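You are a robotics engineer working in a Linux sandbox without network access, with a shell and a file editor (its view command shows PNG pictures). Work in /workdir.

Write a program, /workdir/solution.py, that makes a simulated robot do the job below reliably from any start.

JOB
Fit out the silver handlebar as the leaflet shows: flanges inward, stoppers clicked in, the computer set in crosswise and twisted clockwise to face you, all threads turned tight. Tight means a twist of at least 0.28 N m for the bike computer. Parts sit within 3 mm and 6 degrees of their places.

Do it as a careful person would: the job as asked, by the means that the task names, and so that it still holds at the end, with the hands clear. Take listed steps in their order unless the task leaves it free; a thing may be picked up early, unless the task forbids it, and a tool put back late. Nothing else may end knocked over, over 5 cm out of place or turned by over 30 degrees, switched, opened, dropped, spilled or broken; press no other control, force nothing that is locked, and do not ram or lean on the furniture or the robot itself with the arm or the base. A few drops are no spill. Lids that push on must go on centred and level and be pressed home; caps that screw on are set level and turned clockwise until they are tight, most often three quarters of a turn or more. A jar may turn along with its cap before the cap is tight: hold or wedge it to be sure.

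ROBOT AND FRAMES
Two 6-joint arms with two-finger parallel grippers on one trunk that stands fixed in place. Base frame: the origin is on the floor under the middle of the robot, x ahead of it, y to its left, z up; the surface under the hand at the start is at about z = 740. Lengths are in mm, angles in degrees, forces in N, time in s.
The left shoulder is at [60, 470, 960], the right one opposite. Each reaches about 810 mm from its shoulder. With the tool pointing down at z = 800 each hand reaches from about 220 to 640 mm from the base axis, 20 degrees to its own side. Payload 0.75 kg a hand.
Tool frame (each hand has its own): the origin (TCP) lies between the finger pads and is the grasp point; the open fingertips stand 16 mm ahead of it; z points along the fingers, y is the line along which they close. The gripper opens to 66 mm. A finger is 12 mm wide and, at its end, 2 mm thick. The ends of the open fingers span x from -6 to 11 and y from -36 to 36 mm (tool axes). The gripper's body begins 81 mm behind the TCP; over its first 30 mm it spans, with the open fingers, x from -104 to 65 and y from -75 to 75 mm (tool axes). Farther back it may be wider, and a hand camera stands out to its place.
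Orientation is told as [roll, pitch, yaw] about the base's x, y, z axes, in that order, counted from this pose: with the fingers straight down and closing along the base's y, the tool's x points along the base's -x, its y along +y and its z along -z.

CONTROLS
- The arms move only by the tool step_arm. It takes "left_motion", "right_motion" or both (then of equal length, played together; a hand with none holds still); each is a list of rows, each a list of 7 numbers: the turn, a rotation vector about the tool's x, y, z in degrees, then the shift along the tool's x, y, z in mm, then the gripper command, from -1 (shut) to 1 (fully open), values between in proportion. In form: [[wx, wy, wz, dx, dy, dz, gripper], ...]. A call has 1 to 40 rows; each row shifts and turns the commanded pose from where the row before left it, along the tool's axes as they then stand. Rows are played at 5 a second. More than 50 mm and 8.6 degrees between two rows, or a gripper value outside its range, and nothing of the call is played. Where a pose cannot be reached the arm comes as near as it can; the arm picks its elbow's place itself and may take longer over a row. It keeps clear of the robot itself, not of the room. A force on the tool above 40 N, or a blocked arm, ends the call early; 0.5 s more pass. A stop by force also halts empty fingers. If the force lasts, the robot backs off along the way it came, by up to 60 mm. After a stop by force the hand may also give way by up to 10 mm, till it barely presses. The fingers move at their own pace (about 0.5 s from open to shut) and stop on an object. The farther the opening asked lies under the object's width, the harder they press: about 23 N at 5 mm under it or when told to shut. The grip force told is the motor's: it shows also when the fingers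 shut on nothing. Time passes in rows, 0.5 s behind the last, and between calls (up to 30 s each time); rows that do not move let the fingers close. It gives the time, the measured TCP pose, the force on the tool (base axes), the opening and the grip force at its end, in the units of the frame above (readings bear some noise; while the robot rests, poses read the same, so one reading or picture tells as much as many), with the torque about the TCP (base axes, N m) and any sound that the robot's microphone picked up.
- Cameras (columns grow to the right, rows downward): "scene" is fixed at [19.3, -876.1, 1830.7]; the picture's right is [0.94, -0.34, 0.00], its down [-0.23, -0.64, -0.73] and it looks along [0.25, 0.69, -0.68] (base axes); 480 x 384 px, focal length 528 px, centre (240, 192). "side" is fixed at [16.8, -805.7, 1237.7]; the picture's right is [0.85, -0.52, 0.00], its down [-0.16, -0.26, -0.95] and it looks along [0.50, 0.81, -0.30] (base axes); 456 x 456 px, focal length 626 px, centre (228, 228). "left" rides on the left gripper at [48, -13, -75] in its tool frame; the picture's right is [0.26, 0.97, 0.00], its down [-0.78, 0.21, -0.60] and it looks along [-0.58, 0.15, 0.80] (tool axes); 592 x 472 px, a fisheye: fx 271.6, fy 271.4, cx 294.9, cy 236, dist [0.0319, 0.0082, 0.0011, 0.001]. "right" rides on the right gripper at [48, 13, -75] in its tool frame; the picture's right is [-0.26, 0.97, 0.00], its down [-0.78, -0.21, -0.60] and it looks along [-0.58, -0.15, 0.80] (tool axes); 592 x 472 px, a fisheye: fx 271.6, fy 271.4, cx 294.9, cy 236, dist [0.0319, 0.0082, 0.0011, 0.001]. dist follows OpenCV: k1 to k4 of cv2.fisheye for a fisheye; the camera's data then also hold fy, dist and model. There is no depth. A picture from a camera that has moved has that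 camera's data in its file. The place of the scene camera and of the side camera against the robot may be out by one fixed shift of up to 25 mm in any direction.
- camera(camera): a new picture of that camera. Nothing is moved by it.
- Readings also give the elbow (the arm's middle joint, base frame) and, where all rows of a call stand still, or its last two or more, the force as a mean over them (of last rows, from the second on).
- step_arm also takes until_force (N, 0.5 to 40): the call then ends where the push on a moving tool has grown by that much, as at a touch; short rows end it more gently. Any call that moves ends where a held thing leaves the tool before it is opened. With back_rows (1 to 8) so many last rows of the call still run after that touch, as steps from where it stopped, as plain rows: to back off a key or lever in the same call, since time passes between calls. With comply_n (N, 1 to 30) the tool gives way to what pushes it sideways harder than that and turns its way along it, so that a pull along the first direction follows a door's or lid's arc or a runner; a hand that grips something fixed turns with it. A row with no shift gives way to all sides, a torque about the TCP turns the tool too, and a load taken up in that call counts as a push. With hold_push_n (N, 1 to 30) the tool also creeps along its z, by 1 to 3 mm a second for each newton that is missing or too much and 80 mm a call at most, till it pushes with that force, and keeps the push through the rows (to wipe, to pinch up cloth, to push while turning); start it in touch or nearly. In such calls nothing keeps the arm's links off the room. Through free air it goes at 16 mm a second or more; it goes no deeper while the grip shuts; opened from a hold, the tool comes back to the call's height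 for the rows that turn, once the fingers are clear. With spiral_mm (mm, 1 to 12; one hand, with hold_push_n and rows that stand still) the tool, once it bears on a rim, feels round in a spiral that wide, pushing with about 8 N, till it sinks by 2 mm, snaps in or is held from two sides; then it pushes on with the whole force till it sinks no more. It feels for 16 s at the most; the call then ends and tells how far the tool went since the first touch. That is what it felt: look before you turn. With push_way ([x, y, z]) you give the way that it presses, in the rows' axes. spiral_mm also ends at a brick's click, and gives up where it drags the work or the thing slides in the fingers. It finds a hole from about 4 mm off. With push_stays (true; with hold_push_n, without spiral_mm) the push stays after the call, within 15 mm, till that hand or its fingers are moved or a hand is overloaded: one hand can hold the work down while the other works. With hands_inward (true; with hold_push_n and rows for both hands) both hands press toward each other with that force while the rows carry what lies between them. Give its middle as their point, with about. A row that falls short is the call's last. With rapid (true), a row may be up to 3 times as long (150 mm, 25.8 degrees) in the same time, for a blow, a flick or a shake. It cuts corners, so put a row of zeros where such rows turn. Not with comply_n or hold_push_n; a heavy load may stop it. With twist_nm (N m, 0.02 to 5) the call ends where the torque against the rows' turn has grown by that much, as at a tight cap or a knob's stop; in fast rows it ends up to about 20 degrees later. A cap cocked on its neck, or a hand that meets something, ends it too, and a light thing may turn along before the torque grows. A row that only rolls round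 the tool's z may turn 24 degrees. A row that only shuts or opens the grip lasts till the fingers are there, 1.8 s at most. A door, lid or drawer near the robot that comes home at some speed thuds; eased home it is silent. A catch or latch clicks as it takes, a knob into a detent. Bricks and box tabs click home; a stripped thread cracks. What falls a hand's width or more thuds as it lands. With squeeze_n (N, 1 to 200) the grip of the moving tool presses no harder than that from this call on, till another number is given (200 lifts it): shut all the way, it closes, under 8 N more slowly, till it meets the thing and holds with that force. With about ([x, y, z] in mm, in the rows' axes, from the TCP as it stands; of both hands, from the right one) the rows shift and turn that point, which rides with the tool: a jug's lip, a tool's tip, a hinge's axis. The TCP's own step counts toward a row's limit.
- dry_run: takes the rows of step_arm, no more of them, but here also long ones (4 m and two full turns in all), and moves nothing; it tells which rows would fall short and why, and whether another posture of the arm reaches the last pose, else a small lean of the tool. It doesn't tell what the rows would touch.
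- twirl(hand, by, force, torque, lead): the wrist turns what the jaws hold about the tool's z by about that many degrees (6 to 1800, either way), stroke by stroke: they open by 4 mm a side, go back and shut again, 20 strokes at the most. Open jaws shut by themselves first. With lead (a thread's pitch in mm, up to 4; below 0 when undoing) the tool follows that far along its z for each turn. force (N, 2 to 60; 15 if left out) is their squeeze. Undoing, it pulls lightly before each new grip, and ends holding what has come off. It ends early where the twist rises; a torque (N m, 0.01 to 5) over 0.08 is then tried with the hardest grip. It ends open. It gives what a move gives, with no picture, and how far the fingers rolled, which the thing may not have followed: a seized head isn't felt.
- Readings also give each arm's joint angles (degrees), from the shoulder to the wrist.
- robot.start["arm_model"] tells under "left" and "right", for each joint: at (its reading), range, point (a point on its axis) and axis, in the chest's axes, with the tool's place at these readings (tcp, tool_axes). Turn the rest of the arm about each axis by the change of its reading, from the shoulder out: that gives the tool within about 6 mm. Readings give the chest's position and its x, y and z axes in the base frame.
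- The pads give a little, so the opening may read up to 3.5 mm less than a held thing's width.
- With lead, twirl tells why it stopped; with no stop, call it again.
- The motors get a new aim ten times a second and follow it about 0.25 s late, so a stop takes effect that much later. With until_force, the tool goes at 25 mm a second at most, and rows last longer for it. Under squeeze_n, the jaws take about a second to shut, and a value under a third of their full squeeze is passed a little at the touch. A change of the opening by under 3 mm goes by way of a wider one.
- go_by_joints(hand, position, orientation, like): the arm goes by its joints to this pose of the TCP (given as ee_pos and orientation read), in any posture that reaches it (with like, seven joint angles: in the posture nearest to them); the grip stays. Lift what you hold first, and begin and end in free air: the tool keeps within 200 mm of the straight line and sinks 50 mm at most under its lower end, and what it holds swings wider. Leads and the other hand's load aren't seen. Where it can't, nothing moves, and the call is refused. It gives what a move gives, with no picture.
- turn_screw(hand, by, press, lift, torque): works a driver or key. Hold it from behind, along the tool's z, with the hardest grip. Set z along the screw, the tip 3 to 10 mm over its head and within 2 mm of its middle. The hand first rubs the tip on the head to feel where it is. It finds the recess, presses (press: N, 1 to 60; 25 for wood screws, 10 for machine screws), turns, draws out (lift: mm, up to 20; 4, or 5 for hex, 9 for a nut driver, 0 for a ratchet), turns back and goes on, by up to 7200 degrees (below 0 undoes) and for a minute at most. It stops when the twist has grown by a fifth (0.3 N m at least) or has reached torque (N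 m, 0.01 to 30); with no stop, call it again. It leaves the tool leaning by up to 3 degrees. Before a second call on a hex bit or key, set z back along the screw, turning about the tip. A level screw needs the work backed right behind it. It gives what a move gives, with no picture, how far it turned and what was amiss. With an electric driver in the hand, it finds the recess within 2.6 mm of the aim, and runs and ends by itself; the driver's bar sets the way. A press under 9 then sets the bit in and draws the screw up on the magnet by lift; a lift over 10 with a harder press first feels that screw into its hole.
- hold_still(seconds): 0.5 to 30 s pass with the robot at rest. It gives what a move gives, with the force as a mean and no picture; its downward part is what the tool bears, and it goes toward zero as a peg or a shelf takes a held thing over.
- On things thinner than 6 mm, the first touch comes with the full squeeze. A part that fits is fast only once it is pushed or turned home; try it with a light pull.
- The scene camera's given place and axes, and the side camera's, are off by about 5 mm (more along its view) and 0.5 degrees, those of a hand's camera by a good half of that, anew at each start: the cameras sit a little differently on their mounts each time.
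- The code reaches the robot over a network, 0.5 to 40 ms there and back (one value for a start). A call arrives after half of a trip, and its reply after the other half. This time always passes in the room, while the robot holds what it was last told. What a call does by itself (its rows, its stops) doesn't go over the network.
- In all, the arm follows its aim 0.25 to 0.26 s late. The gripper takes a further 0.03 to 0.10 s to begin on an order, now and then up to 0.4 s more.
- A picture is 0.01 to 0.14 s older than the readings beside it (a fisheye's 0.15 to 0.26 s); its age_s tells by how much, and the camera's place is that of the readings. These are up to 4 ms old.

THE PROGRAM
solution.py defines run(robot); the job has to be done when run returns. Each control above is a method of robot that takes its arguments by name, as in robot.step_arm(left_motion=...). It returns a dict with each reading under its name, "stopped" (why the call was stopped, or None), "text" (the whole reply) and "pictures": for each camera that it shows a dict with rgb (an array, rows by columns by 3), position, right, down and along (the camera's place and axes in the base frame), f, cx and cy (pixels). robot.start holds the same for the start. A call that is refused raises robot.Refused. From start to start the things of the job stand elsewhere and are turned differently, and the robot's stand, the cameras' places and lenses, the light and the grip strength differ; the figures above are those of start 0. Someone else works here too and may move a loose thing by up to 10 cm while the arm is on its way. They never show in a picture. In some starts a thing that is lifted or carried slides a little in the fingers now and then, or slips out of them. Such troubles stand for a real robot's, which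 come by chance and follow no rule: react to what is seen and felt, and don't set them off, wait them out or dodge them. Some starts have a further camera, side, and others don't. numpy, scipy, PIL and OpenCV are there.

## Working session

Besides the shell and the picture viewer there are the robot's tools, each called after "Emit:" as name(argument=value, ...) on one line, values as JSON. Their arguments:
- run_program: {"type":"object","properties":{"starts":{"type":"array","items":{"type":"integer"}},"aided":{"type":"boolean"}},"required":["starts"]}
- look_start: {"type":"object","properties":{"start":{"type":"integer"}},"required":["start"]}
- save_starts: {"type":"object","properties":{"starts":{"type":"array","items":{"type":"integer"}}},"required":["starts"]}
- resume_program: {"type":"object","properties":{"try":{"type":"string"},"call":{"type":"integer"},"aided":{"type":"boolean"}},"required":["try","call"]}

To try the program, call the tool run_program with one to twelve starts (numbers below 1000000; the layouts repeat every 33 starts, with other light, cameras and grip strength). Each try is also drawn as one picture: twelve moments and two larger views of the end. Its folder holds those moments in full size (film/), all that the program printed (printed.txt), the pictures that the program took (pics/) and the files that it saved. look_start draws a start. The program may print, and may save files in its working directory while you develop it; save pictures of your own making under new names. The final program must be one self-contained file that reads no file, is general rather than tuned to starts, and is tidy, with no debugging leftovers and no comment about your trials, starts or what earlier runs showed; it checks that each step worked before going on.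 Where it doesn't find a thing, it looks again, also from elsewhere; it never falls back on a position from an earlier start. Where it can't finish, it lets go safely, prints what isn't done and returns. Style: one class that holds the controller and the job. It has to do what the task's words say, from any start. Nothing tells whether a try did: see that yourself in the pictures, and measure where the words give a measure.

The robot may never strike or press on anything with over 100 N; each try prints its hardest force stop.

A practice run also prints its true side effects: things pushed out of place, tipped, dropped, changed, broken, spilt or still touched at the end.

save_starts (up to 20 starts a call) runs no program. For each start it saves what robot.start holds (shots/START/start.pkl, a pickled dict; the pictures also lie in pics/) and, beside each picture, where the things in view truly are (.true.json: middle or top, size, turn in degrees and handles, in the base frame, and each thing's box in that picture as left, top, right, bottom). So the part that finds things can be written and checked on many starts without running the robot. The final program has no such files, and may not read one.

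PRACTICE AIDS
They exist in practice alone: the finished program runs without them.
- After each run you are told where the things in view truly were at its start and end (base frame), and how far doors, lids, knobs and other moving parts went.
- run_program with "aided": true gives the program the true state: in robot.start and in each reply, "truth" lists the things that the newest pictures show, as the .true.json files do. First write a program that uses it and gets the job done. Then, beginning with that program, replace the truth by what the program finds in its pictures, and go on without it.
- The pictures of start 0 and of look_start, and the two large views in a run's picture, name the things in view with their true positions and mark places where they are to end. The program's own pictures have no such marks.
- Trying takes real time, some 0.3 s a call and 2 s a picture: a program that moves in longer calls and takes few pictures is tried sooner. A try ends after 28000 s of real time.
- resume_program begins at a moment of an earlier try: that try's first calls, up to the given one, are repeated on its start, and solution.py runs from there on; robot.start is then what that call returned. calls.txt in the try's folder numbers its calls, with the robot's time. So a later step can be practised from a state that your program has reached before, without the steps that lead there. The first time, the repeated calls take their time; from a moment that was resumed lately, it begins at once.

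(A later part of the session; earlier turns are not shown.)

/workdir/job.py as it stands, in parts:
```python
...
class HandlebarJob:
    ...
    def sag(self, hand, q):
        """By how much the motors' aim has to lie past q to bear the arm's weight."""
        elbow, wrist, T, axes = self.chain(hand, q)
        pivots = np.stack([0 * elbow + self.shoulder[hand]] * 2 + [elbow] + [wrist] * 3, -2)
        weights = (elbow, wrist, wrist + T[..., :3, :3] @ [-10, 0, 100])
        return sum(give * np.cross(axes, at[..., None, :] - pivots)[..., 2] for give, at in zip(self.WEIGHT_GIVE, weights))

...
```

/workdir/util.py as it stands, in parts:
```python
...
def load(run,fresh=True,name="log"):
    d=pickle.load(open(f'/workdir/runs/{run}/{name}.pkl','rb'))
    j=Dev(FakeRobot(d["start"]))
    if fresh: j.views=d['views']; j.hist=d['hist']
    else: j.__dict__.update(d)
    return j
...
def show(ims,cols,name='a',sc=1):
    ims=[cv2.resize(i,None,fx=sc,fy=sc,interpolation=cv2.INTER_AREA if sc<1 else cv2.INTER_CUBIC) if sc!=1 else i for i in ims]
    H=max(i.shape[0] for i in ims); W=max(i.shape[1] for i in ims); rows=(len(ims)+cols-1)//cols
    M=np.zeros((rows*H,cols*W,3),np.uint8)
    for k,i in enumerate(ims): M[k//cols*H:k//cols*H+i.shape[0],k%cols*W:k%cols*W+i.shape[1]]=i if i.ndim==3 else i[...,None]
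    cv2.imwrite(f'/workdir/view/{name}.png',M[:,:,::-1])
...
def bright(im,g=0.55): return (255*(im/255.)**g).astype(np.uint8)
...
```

Emit:
run_program(starts=[28,22,26], aided=true)

```text
start 28: the program crashed; ended at 392 s after 257 calls; force stops 2, the hardest at 40 N; side effects: hb outer left is still touched; picture: runs/016_start28/film.png
truly, at the start (base frame, mm): lock collar middle [284.0, 338.0, 772.0], turned -173.0 degrees; lock collar middle [310.0, 152.0, 772.0], turned 8.0 degrees; flanged grip middle [297.0, 245.0, 772.0], turned 4.0 degrees; lock collar middle [308.0, -142.0, 772.0], turned -173.0 degrees; lock collar middle [336.0, -328.0, 772.0], turned 8.0 degrees; flanged grip middle [322.0, -235.0, 772.0], turned 4.0 degrees; bar end stopper middle [418.0, 36.0, 761.0], turned -66.0 degrees; bar end stopper middle [423.0, -390.0, 753.0], turned 61.0 degrees; bike computer middle [313.0, -51.0, 750.0], turned -35.0 degrees; left grip rest middle [302.0, 208.0, 756.0], turned -82.0 degrees; right grip rest middle [327.0, -272.0, 756.0], turned -81.0 degrees; handlebar leaflet middle [654.0, 18.0, 873.0], turned -102.0 degrees
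truly, at the end (base frame, mm): lock collar middle [477.0, 216.0, 865.0], turned 6.0 degrees; lock collar middle [311.0, 151.0, 833.0], turned -3.0 degrees; flanged grip middle [459.0, 383.0, 864.0], turned -145.0 degrees; lock collar middle [477.0, -246.0, 865.0], turned -6.0 degrees; lock collar middle [464.0, -368.0, 865.0], turned -6.0 degrees; flanged grip middle [471.0, -307.0, 865.0], turned 174.0 degrees; bar end stopper middle [418.0, 36.0, 761.0], turned -66.0 degrees; bar end stopper middle [595.0, -341.0, 752.0], turned 98.0 degrees; bike computer middle [313.0, -51.0, 750.0], turned -35.0 degrees; left grip rest middle [302.0, 208.0, 756.0], turned -82.0 degrees; finned pad middle [400.0, -561.0, 771.0], turned -90.0 degrees; right grip rest middle [330.0, -271.0, 756.0], turned -81.0 degrees; pad board middle [400.0, -585.0, 752.0], turned -90.0 degrees; finned pad middle [400.0, -613.0, 771.0], turned -90.0 degrees; handlebar leaflet middle [654.0, 18.0, 873.0], turned -102.0 degrees; brake leaflet middle [679.0, -720.0, 873.0], turned -90.0 degrees
0], 0.17)]
left [-0.8   0.22 -0.29] 0.9744166
left inner collar cost 2.3 46 [ 1.   -0.   -0.    8.92  0.    7.  ]
  at #203 [-0.1  -0.28 -0.71  0.13  0.06 -0.05] F [1.2, -0.4, 1.5] w 46.0
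  pre #212 [0.84 0.78 0.12 0.17 0.07 0.06] F [4.4, -1.4, -1.6] w 28.9
  spiral #215 [  6.39 -67.8    1.18   0.17  -0.08   0.01] F [-4.0, 3.2, -2.1] w 28.9
  home 2.0 #216 [ 1.74 -1.95 -3.17  1.29  1.11  0.79] F [-15.5, 14.7, 4.5] w 27.9
  gap [-0.08 -0.16 -0.97]  [([-1.0, 0.4, -1.2], 0.99), ([0.2, -0.2, 0.6], 0.95), ([-0.7, -0.3, 0.9], 0.99), ([-0.2, 1.0, -0.2], 0.58)]
left grip cost 2.5 46 [  1.    0.   -0.  -16.5  -0.    7. ]
  at #228 [-0.25  0.58  0.17  0.1   0.32 -0.08] F [-1.2, 2.0, 0.8] w 46.0
  pre #237 [ 0.14 -0.77  0.53  0.17 -0.08 -0.28] F [-4.4, 0.6, -0.7] w 30.0
  STOPPED 240 stopped in row 3 (left hand): it sank and bears again, or is held from two sides; the commanded pose is now the measured one
  spiral #240 [  1.06 -19.64   2.38   1.32   0.17   1.98] F [-0.3, 0.3, -1.4] w 30.0
  STOPPED 241 stopped in row 11 (left hand): the force on the tool passed its limit at 40 N (the readings are from after the stop); the commanded pose is now the me
  home -102.3 #241 [ -9.03 101.51  -5.52   3.9    3.62   2.79] F [3.1, -2.3, 2.4] w 30.1
  STOPPED 242 stopped in row 11 (left hand): the force on the tool passed its limit at 40 N (the readings are from after the stop); the commanded pose is now the me
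  home -100.9 #242 [-9.14 99.87 -6.13  6.32  5.99  4.46] F [1.1, -0.7, 4.5] w 29.9
  gap [  -0.25    0.85 -107.78]  [([-0.7, 0.1, 0.1], 0.96), ([0.0, 0.0, 0.4], 0.95), ([-0.4, 0.2, -0.9], 0.84), ([-11.0, 107.2, 0.8], 0.81)]
left outer collar cost 1.2 46 [ 1.    0.    0.    8.92 -0.    7.  ]
  at #254 [0.31 0.4  0.31 0.15 0.05 0.05] F [-1.0, 2.3, 1.8] w 46.1
Traceback (most recent call last):
  File "solution.py", line 1153, in run
    try: body(j)
         ~~~~^^^
  File "solution.py", line 1165, in body
    assert j.thread(h,seat)
           ~~~~~~~~^^^^^^^^
  File "solution.py", line 1074, in thread
    self.travel(hand, shifted(T, (-front - 20) * axis))
    ~~~~~~~~~~~^^^^^^^^^^^^^^^^^^^^^^^^^^^^^^^^^^^^^^^^
  File "solution.py", line 850, in travel
    raise RuntimeError(f"the {hand} hand finds no free way")
RuntimeError: the left hand finds no free way

start 22: the program crashed; ended at 124 s after 92 calls; force stops 0; side effects: hb inner right is still touched; picture: runs/016_start22/film.png
truly, at the start (base frame, mm): lock collar middle [441.0, 285.0, 772.0], turned -154.0 degrees; lock collar middle [526.0, 117.0, 772.0], turned 27.0 degrees; flanged grip middle [484.0, 201.0, 772.0], turned 22.0 degrees; lock collar middle [437.0, -203.0, 772.0], turned -174.0 degrees; lock collar middle [461.0, -389.0, 772.0], turned 7.0 degrees; flanged grip middle [449.0, -296.0, 772.0], turned 3.0 degrees; bar end stopper middle [348.0, 110.0, 753.0], turned -38.0 degrees; bar end stopper middle [403.0, -531.0, 753.0], turned -138.0 degrees; bike computer middle [432.0, -57.0, 750.0], turned -41.0 degrees; left grip rest middle [501.0, 168.0, 756.0], turned -63.0 degrees; right grip rest middle [454.0, -333.0, 756.0], turned -83.0 degrees
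truly, at the end (base frame, mm): lock collar middle [441.0, 285.0, 772.0], turned -154.0 degrees; lock collar middle [526.0, 117.0, 772.0], turned 27.0 degrees; flanged grip middle [484.0, 201.0, 772.0], turned 22.0 degrees; lock collar middle [562.0, -488.0, 864.0], turned -27.0 degrees; lock collar middle [461.0, -389.0, 772.0], turned 10.0 degrees; flanged grip middle [449.0, -296.0, 772.0], turned 7.0 degrees; bar end stopper middle [348.0, 110.0, 753.0], turned -38.0 degrees; bar end stopper middle [403.0, -531.0, 753.0], turned -138.0 degrees; bike computer middle [432.0, -57.0, 750.0], turned -41.0 degrees; finned pad middle [500.0, -661.0, 771.0], turned -90.0 degrees; right grip rest middle [454.0, -333.0, 756.0], turned -83.0 degrees; pad board middle [500.0, -685.0, 752.0], turned -90.0 degrees; finned pad middle [500.0, -713.0, 771.0], turned -90.0 degrees; cassette lockring middle [398.0, 572.0, 765.0], turned -90.0 degrees; handlebar leaflet middle [735.0, -208.0, 873.0], turned -82.0 degrees; eleven tooth sprocket middle [398.0, 657.0, 766.0], turned -90.0 degrees
MARK cal call 41 t 35.6
['gri', 'gri', 'col', 'col', 'col', 'col', 'sto', 'sto', 'com']
right [ 0.36 -0.65 -0.89] 0.8772111
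right inner collar cost 1.0 46 [ 0.88 -0.    0.47  7.61  0.    9.18]
  at #59 [ 0.53  0.21  0.4   0.11 -0.09  0.02] F [-0.9, 0.3, 0.8] w 46.1
  pre #68 [ 0.44  0.22  0.91 -0.02 -0.16  0.1 ] F [-0.5, 1.3, 1.5] w 29.0
  STOPPED 71 stopped in row 3 (right hand): it sank and bears again, or is held from two sides; the commanded pose is now the measured one
  spiral #71 [ 0.66  9.24 -2.31 -1.04  0.53 -2.4 ] F [1.2, -1.6, 0.9] w 28.9
  pre #78 [ 0.66 -1.05 -0.66 -0.11 -0.06 -0.09] F [6.5, -0.1, -1.8] w 28.9
  STOPPED 81 stopped in row 3 (right hand): it sank and bears again, or is held from two sides; the commanded pose is now the measured one
  spiral #81 [ 0.85  9.64  0.92 -1.12  0.44 -1.24] F [0.5, -0.1, 5.1] w 29.1
  pre #88 [ 0.67 -0.97  1.05 -0.01  0.04 -0.14] F [1.8, -0.4, 0.2] w 29.1
  STOPPED 91 stopped in row 3 (right hand): it sank and bears again, or is held from two sides; the commanded pose is now the measured one
  spiral #91 [ 1.18 12.83  1.42 -0.84  0.28 -1.17] F [1.7, 0.6, -0.4] w 29.1
Traceback (most recent call last):
  File "solution.py", line 1153, in run
    try: body(j)
         ~~~~^^^
  File "solution.py", line 1165, in body
    assert j.thread(h,seat)
           ~~~~~~~~^^^^^^^^
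AssertionError

start 26: the program ran to its end; ended at 415 s after 278 calls; force stops 0; side effects: none; picture: runs/016_start26/film.png
truly, at the start (base frame, mm): lock collar middle [467.0, 419.0, 772.0], turned 178.0 degrees; lock collar middle [464.0, 231.0, 772.0], turned -1.0 degrees; flanged grip middle [465.0, 324.0, 772.0], turned -5.0 degrees; lock collar middle [499.0, -66.0, 772.0], turned 177.0 degrees; lock collar middle [494.0, -254.0, 772.0], turned -1.0 degrees; flanged grip middle [496.0, -161.0, 772.0], turned -6.0 degrees; bar end stopper middle [332.0, 417.0, 753.0], turned -170.0 degrees; bar end stopper middle [332.0, -190.0, 753.0], turned 13.0 degrees; bike computer middle [317.0, 81.0, 750.0], turned -43.0 degrees; right grip rest middle [496.0, -198.0, 756.0], turned -91.0 degrees; left grip rest middle [465.0, 287.0, 756.0], turned -91.0 degrees
truly, at the end (base frame, mm): lock collar middle [527.0, 266.0, 865.0], turned 6.0 degrees; lock collar middle [514.0, 388.0, 865.0], turned 7.0 degrees; flanged grip middle [521.0, 327.0, 865.0], turned 6.0 degrees; lock collar middle [527.0, -196.0, 865.0], turned -6.0 degrees; lock collar middle [514.0, -318.0, 865.0], turned 174.0 degrees; flanged grip middle [521.0, -257.0, 865.0], turned -6.0 degrees; bar end stopper middle [514.0, 389.0, 865.0], turned -174.0 degrees; bar end stopper middle [514.0, -319.0, 865.0], turned -6.0 degrees; bike computer middle [317.0, 81.0, 750.0], turned -43.0 degrees; finned pad middle [450.0, -511.0, 771.0], turned -90.0 degrees; finned pad middle [450.0, -563.0, 771.0], turned -90.0 degrees; pad board middle [450.0, -535.0, 752.0], turned -90.0 degrees; cassette lockring middle [348.0, 722.0, 765.0], turned -90.0 degrees; left grip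 rest middle [465.0, 287.0, 756.0], turned -91.0 degrees; eleven tooth sprocket middle [348.0, 807.0, 766.0], turned -90.0 degrees
 -0.63  0.32 -0.25 -0.03  0.22] F [-0.1, 0.9, -0.8] w 45.9
  pre #191 [-0.19  0.61  0.21  0.14  0.06  0.03] F [-4.1, 0.3, 0.2] w 29.4
  spiral #194 [  5.99 -61.96   2.81   0.18   0.1    0.94] F [-2.7, 2.9, -2.9] w 29.4
  home 2.6 #195 [ 1.2  -2.58 -2.62  0.78  0.75  0.19] F [-15.3, 12.9, 5.4] w 29.8
  gap [-0.17  0.2  -1.15]  [([0.0, -0.2, -0.2], 0.94), ([-0.2, 0.5, 1.0], 0.88), ([-0.2, 0.0, 1.3], 1.0), ([-0.3, 1.1, 0.2], 0.98)]
left grip cost 16.4 46 [ 1.  -0.  -0.   3.5 -0.  10. ]
  at #209 [-0.55 -0.04 -0.59 -0.18  0.19 -0.01] F [-2.3, 0.2, -1.1] w 45.5
  pre #218 [-0.1  -0.7   0.33  0.18  0.07 -0.17] F [0.8, 0.6, -0.7] w 29.7
  STOPPED 221 stopped in row 3 (left hand): it sank and bears again, or is held from two sides; the commanded pose is now the measured one
  spiral #221 [  3.12 -17.84   1.8    0.73   0.84  -0.45] F [3.1, -1.8, 2.1] w 29.7
  home 0.2 #222 [-0.49 -0.38 -0.89  0.69  0.95  1.4 ] F [-9.0, 4.8, 1.3] w 29.7
  gap [ 0.09  1.03 -2.88]  [([-0.2, -0.2, 0.3], 0.85), ([-0.1, 0.0, 0.3], 0.86), ([-0.3, 0.6, 0.2], 0.91), ([-0.2, 2.9, 1.0], 0.93)]
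left outer collar cost 12.7 46 [ 0.98 -0.    0.21  6.28 -0.   10.59]
  at #235 [-0.3   0.07  0.48 -0.15 -0.08 -0.28] F [-4.4, 2.2, 0.9] w 45.6
  pre #244 [ 0.9   1.13  0.84  0.2  -0.1   0.13] F [0.5, 0.7, 0.8] w 29.2
  STOPPED 247 stopped in row 3 (left hand): it sank and bears again, or is held from two sides; the commanded pose is now the measured one
  spiral #247 [  2.04 -17.64  -2.91   0.85   0.38   1.04] F [1.0, 0.7, 4.0] w 29.4
  home 2.2 #248 [ 0.16 -2.2   0.11  0.24  0.24  0.66] F [-8.9, 3.9, 3.7] w 29.4
  gap [ 0.03 -0.12 -1.56]  [([-0.2, -0.9, 0.4], 0.99), ([0.1, 0.0, -0.4], 0.95), ([0.2, -2.8, -0.5], 0.96), ([-0.1, 1.6, -0.1], 0.9)]
left stopper cost 0.4 46 [ 0.5  -0.    0.87  6.31 -0.   11.87]
  at #260 [-0.21 -0.76  0.3   0.16 -0.04 -0.17] F [-1.4, 0.7, 1.2] w 46.4
  pre #267 [ 0.48  0.01  0.19 -0.27  0.02  0.25] F [1.5, -0.3, -0.6] w 28.7
  STOPPED 270 stopped in row 3 (left hand): it sank and bears again, or is held from two sides; the commanded pose is now the measured one
  spiral #270 [  2.44 -21.8    1.    -0.32   0.17   0.01] F [0.2, -1.5, 1.1] w 28.7
  home -1.9 #271 [-0.36  1.88 -0.09  0.33 -0.08  1.06] F [-1.2, 8.6, 3.7] w 28.7
  home -1.9 #272 [-0.17  1.89 -0.28  0.45  0.24  1.63] F [-15.0, 16.4, 9.7] w 28.6
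  gap [-0.    0.44 -1.54] heard: snap [([-0.4, -1.0, 1.3], 0.98), ([-0.0, 0.1, -0.3], 0.99), ([-0.2, -0.5, -0.3], 0.94), ([-0.2, 1.5, 0.4], 0.89)]
MARK bar call 278 t 414.9
```

```bash
cd /workdir; grep -n "" runs/016_start28/printed.txt | sed -n 1,32p | cut -c1-220; cat > t9.py <<'E'
from util import *
j=load('016_start22',False); V=j.views[23:]; print([(v['n'],v['call']) for v in V])
print([(n[0],np.round(n[2][:3,3]-n[1],1),n[2][:3,2],round(float(n[3]),2)) for n in j.notes[-5:]])
ims=[bright(v['rgb'],.7)[40:340,130:470] for v in V[:8]]
show(ims,4,sc=1.1)
E
python3 t9.py
```

```text
1:MARK cal call 41 t 36.1
2:['gri', 'gri', 'col', 'col', 'col', 'col', 'sto', 'sto', 'com']
3:right [ 1.08 -0.91  0.99] 0.8711043
4:right inner collar cost 1.4 46 [ 1.   -0.    0.    8.92  0.    7.  ]
5:  at #59 [ 0.47 -0.19 -0.1   0.06 -0.04 -0.07] F [-0.4, -0.2, 0.2] w 45.9
6:  pre #68 [ 0.13 -0.27  0.28 -0.14  0.16 -0.09] F [-4.7, -0.6, -0.2] w 29.1
7:  spiral #71 [ 7.91 76.45  0.06 -0.3  -0.21  1.25] F [-3.8, -2.5, -0.5] w 29.1
8:  home -0.1 #72 [ 0.53 -0.01 -1.15 -1.44  1.41 -0.66] F [-18.8, -14.8, 7.0] w 29.1
9:  gap [ 0.71 -0.31 -0.23]  [([0.5, -1.7, 0.2], 1.0), ([0.0, 0.3, 1.2], 1.0), ([0.6, -0.3, 0.0], 1.0), ([-0.7, -0.1, -0.3], 0.68)]
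10:right grip cost 1.0 46 [  1.    0.    0.  -16.5   0.    7. ]
11:  at #86 [ 0.63 -0.31  0.07  0.   -0.   -0.12] F [1.6, 1.9, -1.0] w 46.2
12:  pre #95 [ 0.55  0.09 -0.18  0.05 -0.15  0.07] F [-1.8, -0.4, -2.1] w 29.8
13:  STOPPED 98 stopped in row 3 (right hand): it sank and bears again, or is held from two sides; the commanded pose is now the measured one
14:  spiral #98 [ 2.79 23.53  0.43 -0.3   0.24  0.68] F [0.9, 0.7, -1.2] w 29.8
15:  home -1.0 #99 [-0.6  -0.76 -1.14 -1.18  1.15 -0.94] F [-13.3, -9.8, 5.7] w 29.8
16:  gap [ 0.44  0.76 -0.43]  [([0.7, -1.2, 0.3], 0.96), ([0.1, -0.1, 0.6], 0.93), ([0.4, -0.6, -0.2], 0.76), ([-0.5, -0.4, 0.8], 0.79)]
17:right outer collar cost 0.4 46 [0.88 0.   0.47 7.61 0.   9.18]
18:  at #111 [ 0.47 -0.3  -0.59  0.25  0.14 -0.25] F [0.0, -0.6, 1.3] w 45.8
19:  pre #118 [ 0.37 -0.36  0.16 -0.08 -0.38 -0.  ] F [-3.5, -0.5, 1.2] w 28.9
20:  STOPPED 121 stopped in row 3 (right hand): it sank and bears again, or is held from two sides; the commanded pose is now the measured one
21:  spiral #121 [ 0.13  9.7  -0.77 -0.91  0.15 -1.31] F [0.0, 2.0, -4.0] w 29.0
22:  pre #128 [ 0.33 -0.54 -0.14  0.1  -0.05 -0.29] F [2.4, -0.7, 0.1] w 29.0
23:  STOPPED 131 stopped in row 3 (right hand): it sank and bears again, or is held from two sides; the commanded pose is now the measured one
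24:  spiral #131 [ 0.62 13.84 -1.34 -0.28  0.71 -0.92] F [-1.6, 0.8, -0.5] w 29.0
25:  home -1.4 #132 [ 0.24 -1.39 -0.41 -0.2   0.55 -0.85] F [-10.5, -9.2, 7.6] w 29.0
26:  home 1.5 #133 [ 0.61  1.55 -2.34 -1.01  1.07 -1.62] F [-17.3, -16.0, 9.8] w 29.0
27:  gap [-0.09 -0.22 -1.73]  [([1.2, -0.5, -0.4], 0.94), ([-0.1, -0.4, 0.7], 0.88), ([0.2, 0.3, -0.7], 0.84), ([0.2, -0.1, -0.4], 1.0), ([-0.1, -1.7, -0.2], 1.0)]
28:right stopper cost 0.9 46 [ 0.71  0.    0.71  7.46 -0.   10.96]
29:  at #146 [-0.28 -0.48  0.17  0.13 -0.42  0.3 ] F [1.4, -0.5, 1.0] w 46.0
30:  pre #155 [-12.55 -16.88 -34.42 -12.55  94.68 -80.8 ] F [0.9, -1.3, -1.9] w 28.3
31:  spiral #158 [  0.66  -8.11 -57.11 -12.49  93.77 -80.99] F [-2.3, -0.1, 0.2] w 28.3
32:  pre #165 [  1.32  -1.63 -56.42 -13.22  93.08 -80.11] F [-0.3, 0.8, -1.5] w 28.3
[(23, 53), (24, 56), (25, 65), (26, 70), (27, 75), (28, 80), (29, 85), (30, 90)]
[('collar', array([ 0.2,  0.2, -1.2]), array([-0.14,  0.99,  0.01]), 0.92), ('collar', array([-0.1, -0.1,  0.1]), array([-0.13,  0.99,  0.01]), 0.9), ('collar', array([-0.1, -0. ,  0.4]), array([ 0.12,  0.99, -0.02]), 1.0), ('collar', array([-0.3, -0.9,  2.2]), array([-0.01,  0.92,  0.39]), 1.0), ('collar', array([-0.1, -0.5, -0.6]), array([0.07, 0.97, 0.23]), 1.0)]
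```

View /workdir/view/a.png

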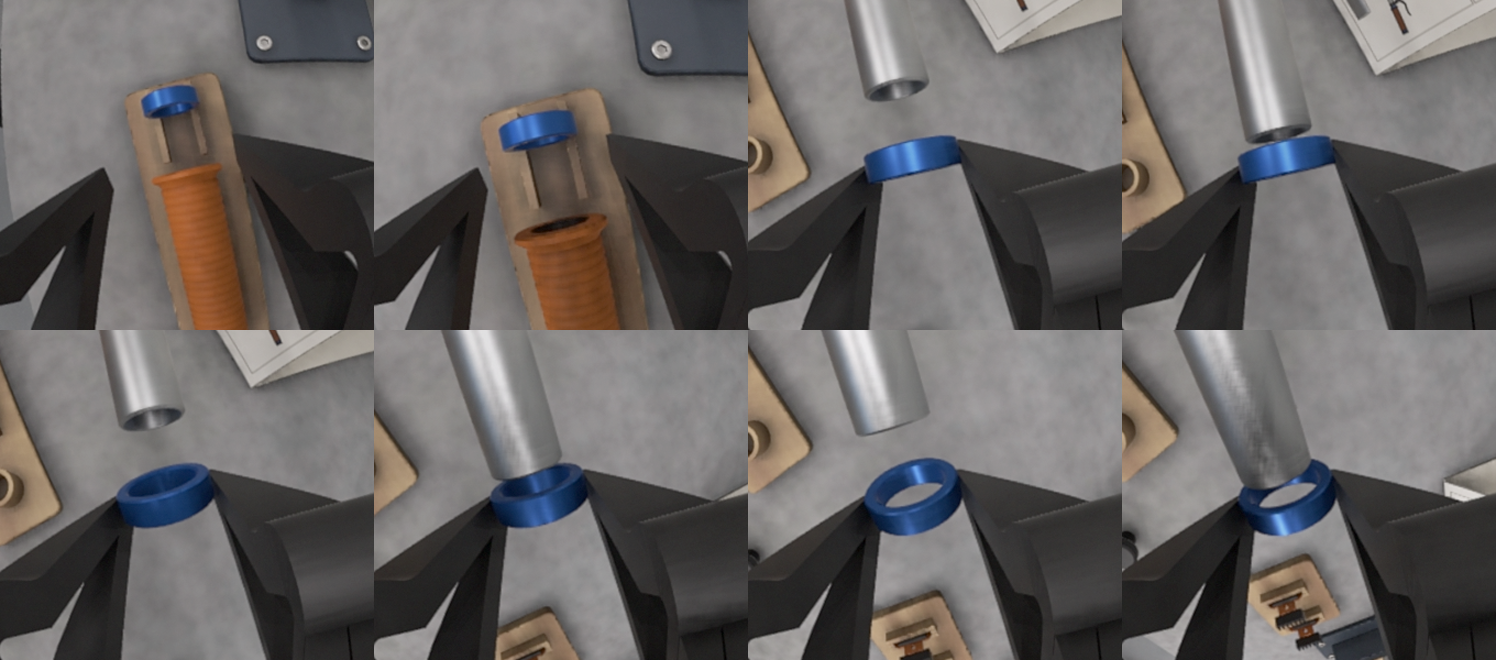

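```bash
cd /workdir; grep -n "" runs/016_start28/printed.txt | sed -n 32,42p | cut -c1-220; cat > t9.py <<'E'
from util import *
j=load('016_start28',False); V=[v for v in j.views if 144<v['call']<160 or 230<v['call']<248]; print([(v['n'],v['call']) for v in V])
for n in j.notes:
    if n[0]=='stopper': print(np.round(n[2][:3,3]-n[1],1),n[2][:3,2],round(float(n[3]),2))
ims=[bright(v['rgb'],.7) for v in V[:6]]
show(ims,3,sc=.85)
for r,aim,q in j.hist:
    pass
E
python3 t9.py
```

```text
32:  pre #165 [  1.32  -1.63 -56.42 -13.22  93.08 -80.11] F [-0.3, 0.8, -1.5] w 28.3
33:  spiral #168 [ 27.87  11.25 -93.34 -11.87  92.2  -80.13] F [0.0, -1.8, 8.4] w 28.3
34:  pre #176 [ 52.81  47.06 -63.94 -18.56  81.02 -73.06] F [-1.9, 0.6, -0.8] w 28.3
35:  spiral #179 [ 77.62  57.44 -94.02 -18.1   79.96 -71.53] F [-4.8, 2.6, 9.2] w 28.3
36:  home 33.3 #180 [ 3.75 33.14  0.02  0.    0.   -0.1 ] F [-5.4, 1.7, 9.1] w 28.3
37:  home 33.5 #181 [ 4.84 33.34  0.12 -0.43  0.61 -1.13] F [-10.0, -3.0, 13.3] w 28.3
38:  gap None  [([-0.1, -0.6, 0.9], 0.96), ([-0.4, -0.0, -0.2], 0.95), ([-0.8, -0.1, -0.2], 0.96), ([0.0, -0.2, 0.0], 0.95), ([-0.1, 0.1, -0.1], 1.0), ([-0.4, -2.7, -0.0], 0.17)]
39:left [-0.8   0.22 -0.29] 0.9744166
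40:left inner collar cost 2.3 46 [ 1.   -0.   -0.    8.92  0.    7.  ]
41:  at #203 [-0.1  -0.28 -0.71  0.13  0.06 -0.05] F [1.2, -0.4, 1.5] w 46.0
42:  pre #212 [0.84 0.78 0.12 0.17 0.07 0.06] F [4.4, -1.4, -1.6] w 28.9
[(41, 145), (42, 152), (43, 157), (59, 234), (60, 239), (61, 247)]
[-1.5  0.4 14.6] [ 0.01  0.   -1.  ] 0.99
[ -0.2  -0.7 -17.5] [0.05 0.02 1.  ] 0.49
[-2.6 -1.1  1.2] [ 0.24  0.9  -0.37] 0.26
[ -0.9  -1.9 -18. ] [0.04 0.01 1.  ] 0.51
[ -1.   -3.7 -12.9] [ 0.16  0.91 -0.37] 0.31
[-2.7 -0.5  1.6] [ 0.22  0.9  -0.37] 0.19
[  0.4  -6.9 -31. ] [ 0.01 -0.    1.  ] 0.31
[ 0.4 -5.4 22. ] [ 0. -0. -1.] 0.65
[-0.1 -0.6  0.9] [ 0.    0.01 -1.  ] 0.96
[-0.4 -0.  -0.2] [-0.    0.02 -1.  ] 0.95
[-0.8 -0.1 -0.2] [ 0.34  0.26 -0.9 ] 0.96
[ 0.  -0.2  0. ] [ 0.35  0.25 -0.9 ] 0.95
[-0.1  0.1 -0.1] [ 0.42  0.29 -0.86] 1.0
[-0.4 -2.7 -0. ] [0.11 0.99 0.  ] 0.17
```

View /workdir/view/a.png

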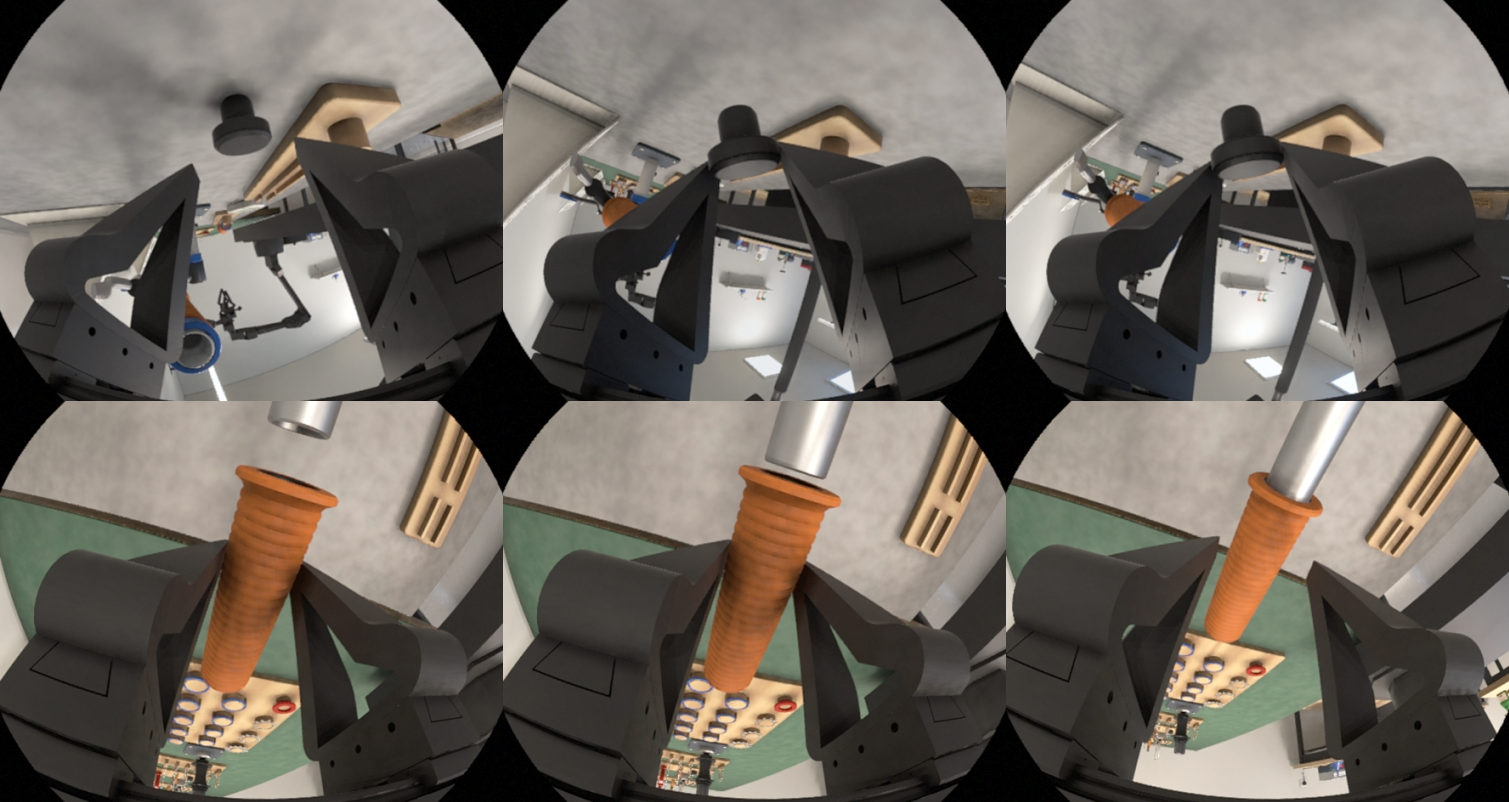

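```bash
cd /workdir; cat > t9.py <<'E'
from util import *
j=load('016_start28',False)
calls=[l.split() for l in open('runs/016_start28/calls.txt')]; steps=[int(c[0]) for c in calls if c[-1]=='step_arm']
for n,(r,aim,q) in zip(steps,j.hist):
    if 139<=n<=156: print(n,r['right_joint angles'],np.degrees(q['right']).round(0),np.degrees(aim['right']).round(0),r['right_ee_pos'],r['right_force'])
    if 236<=n<=243: print(n,r['left_joint angles'],np.degrees(aim['left']-q['left']-j.sag('left',q['left'])).round(1),r['left_ee_pos'],r['left_force'],r['left_wrist_torque'],r['time_s'])
    if n in(151,240,241): print(r['text'][:900])
print(np.degrees(j.limits['right']))
E
python3 t9.py
```

```text
139 [-11.0, 37.3, 0.0, 92.3, 32.8, 82.8, -136.3] [-11.  49.  81.  33.  83. 224.] [ -11.   48.   81.   33.   83. -137.] [447.1, -435.7, 827.2] [-4.7, 1.8, 1.3]
140 [-11.1, 38.2, 0.0, 91.6, 32.5, 83.4, -141.8] [-11.  49.  80.  33.  83. 218.] [ -11.   49.   80.   33.   83. -142.] [446.6, -436.8, 823.8] [-4.4, 1.7, 1.3]
141 [-11.1, 38.2, 0.0, 91.6, 32.5, 83.4, -141.9] [-11.  49.  80.  33.  83. 218.] [-11.  49.  80.  33.  84. 218.] [446.8, -436.8, 823.8] [-2.4, 0.8, 0.8]
143 [-8.0, 40.3, 0.0, 96.6, 35.3, 77.2, -144.5] [ -8.  51.  85.  35.  77. 216.] [ -8.  51.  86.  36.  77. 216.] [431.1, -408.2, 790.8] [0.7, -1.2, 1.5]
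144 [-8.0, 40.3, 0.0, 96.7, 35.3, 77.2, -144.5] [ -8.  52.  85.  35.  77. 215.] [ -8.  51.  85.  36.  77. 215.] [430.3, -408.0, 790.3] [1.3, -0.7, 1.2]
146 [-6.4, 41.6, 0.0, 99.2, 37.4, 73.8, -146.2] [ -6.  53.  88.  37.  74. 214.] [ -6.  52.  88.  38.  74. 214.] [421.5, -393.1, 773.4] [1.4, -0.5, 1.0]
147 [-6.4, 41.7, 0.0, 99.2, 37.8, 73.8, -146.3] [ -6.  53.  88.  38.  74. 214.] [ -6.  52.  88.  38.  74. 214.] [421.3, -392.0, 772.7] [0.0, -0.3, 2.7]
148 [-6.4, 40.9, 0.0, 99.4, 37.8, 74.6, -146.0] [ -6.  52.  88.  38.  75. 214.] [ -6.  50.  88.  38.  75. 214.] [420.4, -391.6, 778.8] [3.9, -0.2, -2.1]
149 [-10.5, 39.0, 0.0, 93.4, 34.5, 82.6, -143.4] [-10.  50.  82.  35.  83. 217.] [-11.  48.  81.  34.  83. 217.] [439.7, -425.9, 815.3] [-0.7, -0.3, -2.9]
150 [-11.4, 35.9, 0.0, 95.7, 36.8, 80.2, -174.8] [-11.  47.  85.  37.  80. 185.] [-14.  34.  98.  49.  66.  54.] [445.3, -427.6, 828.6] [3.6, -0.1, -2.2]
151 [-11.4, 35.8, 0.0, 95.8, 36.8, 80.2, -174.9] [-11.  47.  85.  37.  80. 185.] [-11.  46.  84.  37.  81. 186.] [445.3, -427.6, 828.7] [4.1, -1.6, -2.3]
time_s: 208.4
left_ee_pos: [298.1, 491.6, 1040.1]
left_orientation: [0.0, -0.3, -0.1]
left_force: [-0.5, -0.8, -0.8]
left_mean force: [0.08, 0.1, 0.29]
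left_wrist_torque: [0.03, 0.01, 0.0]
left_width: 66.0
left_finger_force: 0.0
left_joint angles: [-5.2, -22.8, 0.0, 116.6, 0.1, 86.0, -5.4]
left_elbow: [-0.6, 466.4, 1263.0]
right_ee_pos: [445.3, -427.6, 828.7]
right_orientation: [-29.5, -36.1, 156.2]
right_force: [4.1, -1.6, -2.3]
right_mean force: [3.75, -1.0, -2.25]
right_wrist_torque: [0.02, 0.01, 0.0]
right_width: 28.3
right_finger_force: 32.9
right_joint angles: [-11.4, 35.8, 0.0, 95.8, 36.8, 80.2, -174.9]
right_elbow: [279.4, -512.7, 1168.1]
right joints allow a turn about the tool's z of: [350.0, 0.0]
chest position: [0.1, 0.0, 960.0]
chest axes: [[1.0, 0.0, 0.0], [0.0, 1.0, 0.0], [0.0, 0.0, 1.0]]
153 [-11.5, 35.8, 0.0, 95.8, 36.8, 80.2, -175.0] [-11.  47.  85.  37.  80. 185.] [-12.  34.  98.  51.  65.  55.] [445.4, -427.7, 829.1] [3.6, -0.4, -1.8]
154 [-11.5, 35.5, 0.0, 95.8, 36.5, 80.2, -175.0] [-11.  47.  85.  37.  80. 185.] [-12.  34.  98.  51.  65.  55.] [445.4, -428.7, 830.5] [2.5, -0.1, -2.4]
155 [-11.4, 35.3, 0.0, 95.8, 36.6, 80.2, -175.2] [-11.  47.  84.  37.  80. 185.] [-12.  34.  98.  51.  65.  55.] [445.7, -428.7, 831.5] [0.9, -1.3, -1.9]
156 [-11.4, 35.3, 0.0, 95.8, 36.6, 80.2, -175.2] [-11.  47.  84.  37.  80. 185.] [-12.  46.  84.  37.  81. 185.] [445.8, -428.7, 831.6] [0.3, 0.3, -2.1]
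236 [11.3, 18.6, 0.0, 101.8, 0.6, 60.6, 109.5] [-0.3  0.8 -0.5  0.2  0.4 -0.2] [459.1, 388.9, 873.7] [-4.0, 2.1, -0.9] [-0.07, -0.02, -0.01] 362.5
237 [11.5, 18.8, 0.0, 101.6, 0.2, 61.0, 109.5] [ 0.   0.6 -0.3 -0.1  0.  -0.2] [458.8, 387.9, 873.3] [-4.4, 0.6, -0.7] [-0.03, -0.04, -0.01] 363.2
238 [11.5, 18.8, 0.0, 101.6, 0.2, 61.0, 109.6] [-0.   0.6 -0.3 -0.1  0.  -0.2] [458.8, 387.8, 873.3] [-3.2, 0.6, -1.4] [0.03, -0.05, -0.05] 364.0
240 [14.5, 19.9, 0.0, 99.5, -0.9, 62.7, 115.3] [ 2.9 -0.5  1.8 -1.2 -1.7  5.6] [459.7, 369.3, 875.1] [-0.3, 0.3, -1.4] [-0.01, -0.04, -0.01] 370.8
time_s: 370.8
left_ee_pos: [459.7, 369.3, 875.1]
left_orientation: [1.6, -1.6, 100.4]
left_force: [-0.3, 0.3, -1.4]
left_mean force: [-3.57, 4.84, 0.16]
left_wrist_torque: [-0.01, -0.04, -0.01]
left_width: 30.0
left_finger_force: 33.0
left_joint angles: [14.5, 19.9, 0.0, 99.5, -0.9, 62.7, 115.3]
left_elbow: [211.3, 432.1, 1222.5]
right_ee_pos: [553.7, -371.5, 816.6]
right_orientation: [-28.2, -22.2, 172.9]
right_force: [1.9, 0.4, -1.0]
right_mean force: [0.53, 0.08, -0.32]
right_wrist_torque: [0.05, 0.04, 0.02]
right_width: 43.3
right_finger_force: 0.1
right_joint angles: [-0.3, 51.8, 0.0, 61.6, 30.6, 85.8, -175.2]
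right_elbow: [332.5, -473.2, 1098.9]
left joints allow a turn about the tool's z of: [290.0, -60.0]
the left tool went since the first touch: [0.4, -15.2, 1.4]
chest position: [0.2, 0.0, 960.0]
chest axes: [[1.0, -0.0001, -0.0001], [0.0001, 1.0, 0.0], [0.0001, 0.0, 1.0]]
stopp
241 [16.6, 23.9, 0.0, 94.4, -3.3, 68.7, 121.0] [-12.    6.5 -12.2  -3.1   1.4  -7.9] [461.5, 361.6, 869.7] [3.1, -2.3, 2.4] [0.15, 0.01, -0.04] 373.4
time_s: 373.4
left_ee_pos: [461.5, 361.6, 869.7]
left_orientation: [4.6, -6.2, 102.8]
left_force: [3.1, -2.3, 2.4]
left_wrist_torque: [0.15, 0.01, -0.04]
left_width: 30.1
left_finger_force: 32.7
left_joint angles: [16.6, 23.9, 0.0, 94.4, -3.3, 68.7, 121.0]
left_elbow: [229.0, 420.1, 1211.7]
right_ee_pos: [553.7, -371.5, 816.5]
right_orientation: [-28.2, -22.2, 172.9]
right_force: [1.5, -0.2, 0.1]
right_wrist_torque: [0.0, 0.07, 0.04]
right_width: 43.3
right_finger_force: 0.1
right_joint angles: [-0.3, 51.8, 0.0, 61.6, 30.6, 85.8, -175.2]
right_elbow: [332.5, -473.2, 1098.9]
left joints allow a turn about the tool's z of: [290.0, -50.0]
chest position: [0.1, -0.1, 960.0]
chest axes: [[1.0, -0.0001, 0.0001], [0.0001, 1.0, 0.0001], [-0.0001, -0.0001, 1.0]]
stops so far: 1, the hardest at 40 N
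stopped in row 11 (left hand): the force on the tool passed its limit at 40 N (the readings are fro
242 [17.4, 26.1, 0.0, 91.4, -4.5, 73.0, 123.7] [-12.8   6.1 -12.2  -4.4  -1.5  -6.7] [461.3, 359.9, 869.2] [1.1, -0.7, 4.5] [0.12, 0.03, -0.2] 375.9
243 [17.4, 26.0, 0.0, 91.4, -4.4, 72.9, 123.6] [ 0.2 -0.3  0.3  0.  -0.1  0.1] [461.3, 359.9, 869.3] [2.5, -1.8, 3.0] [0.09, 0.05, -0.15] 376.7
[[-175.    -92.83   -9.16 -175.   -105.   -175.  ]
 [ 175.     81.17  166.84  175.    126.    175.  ]]
```

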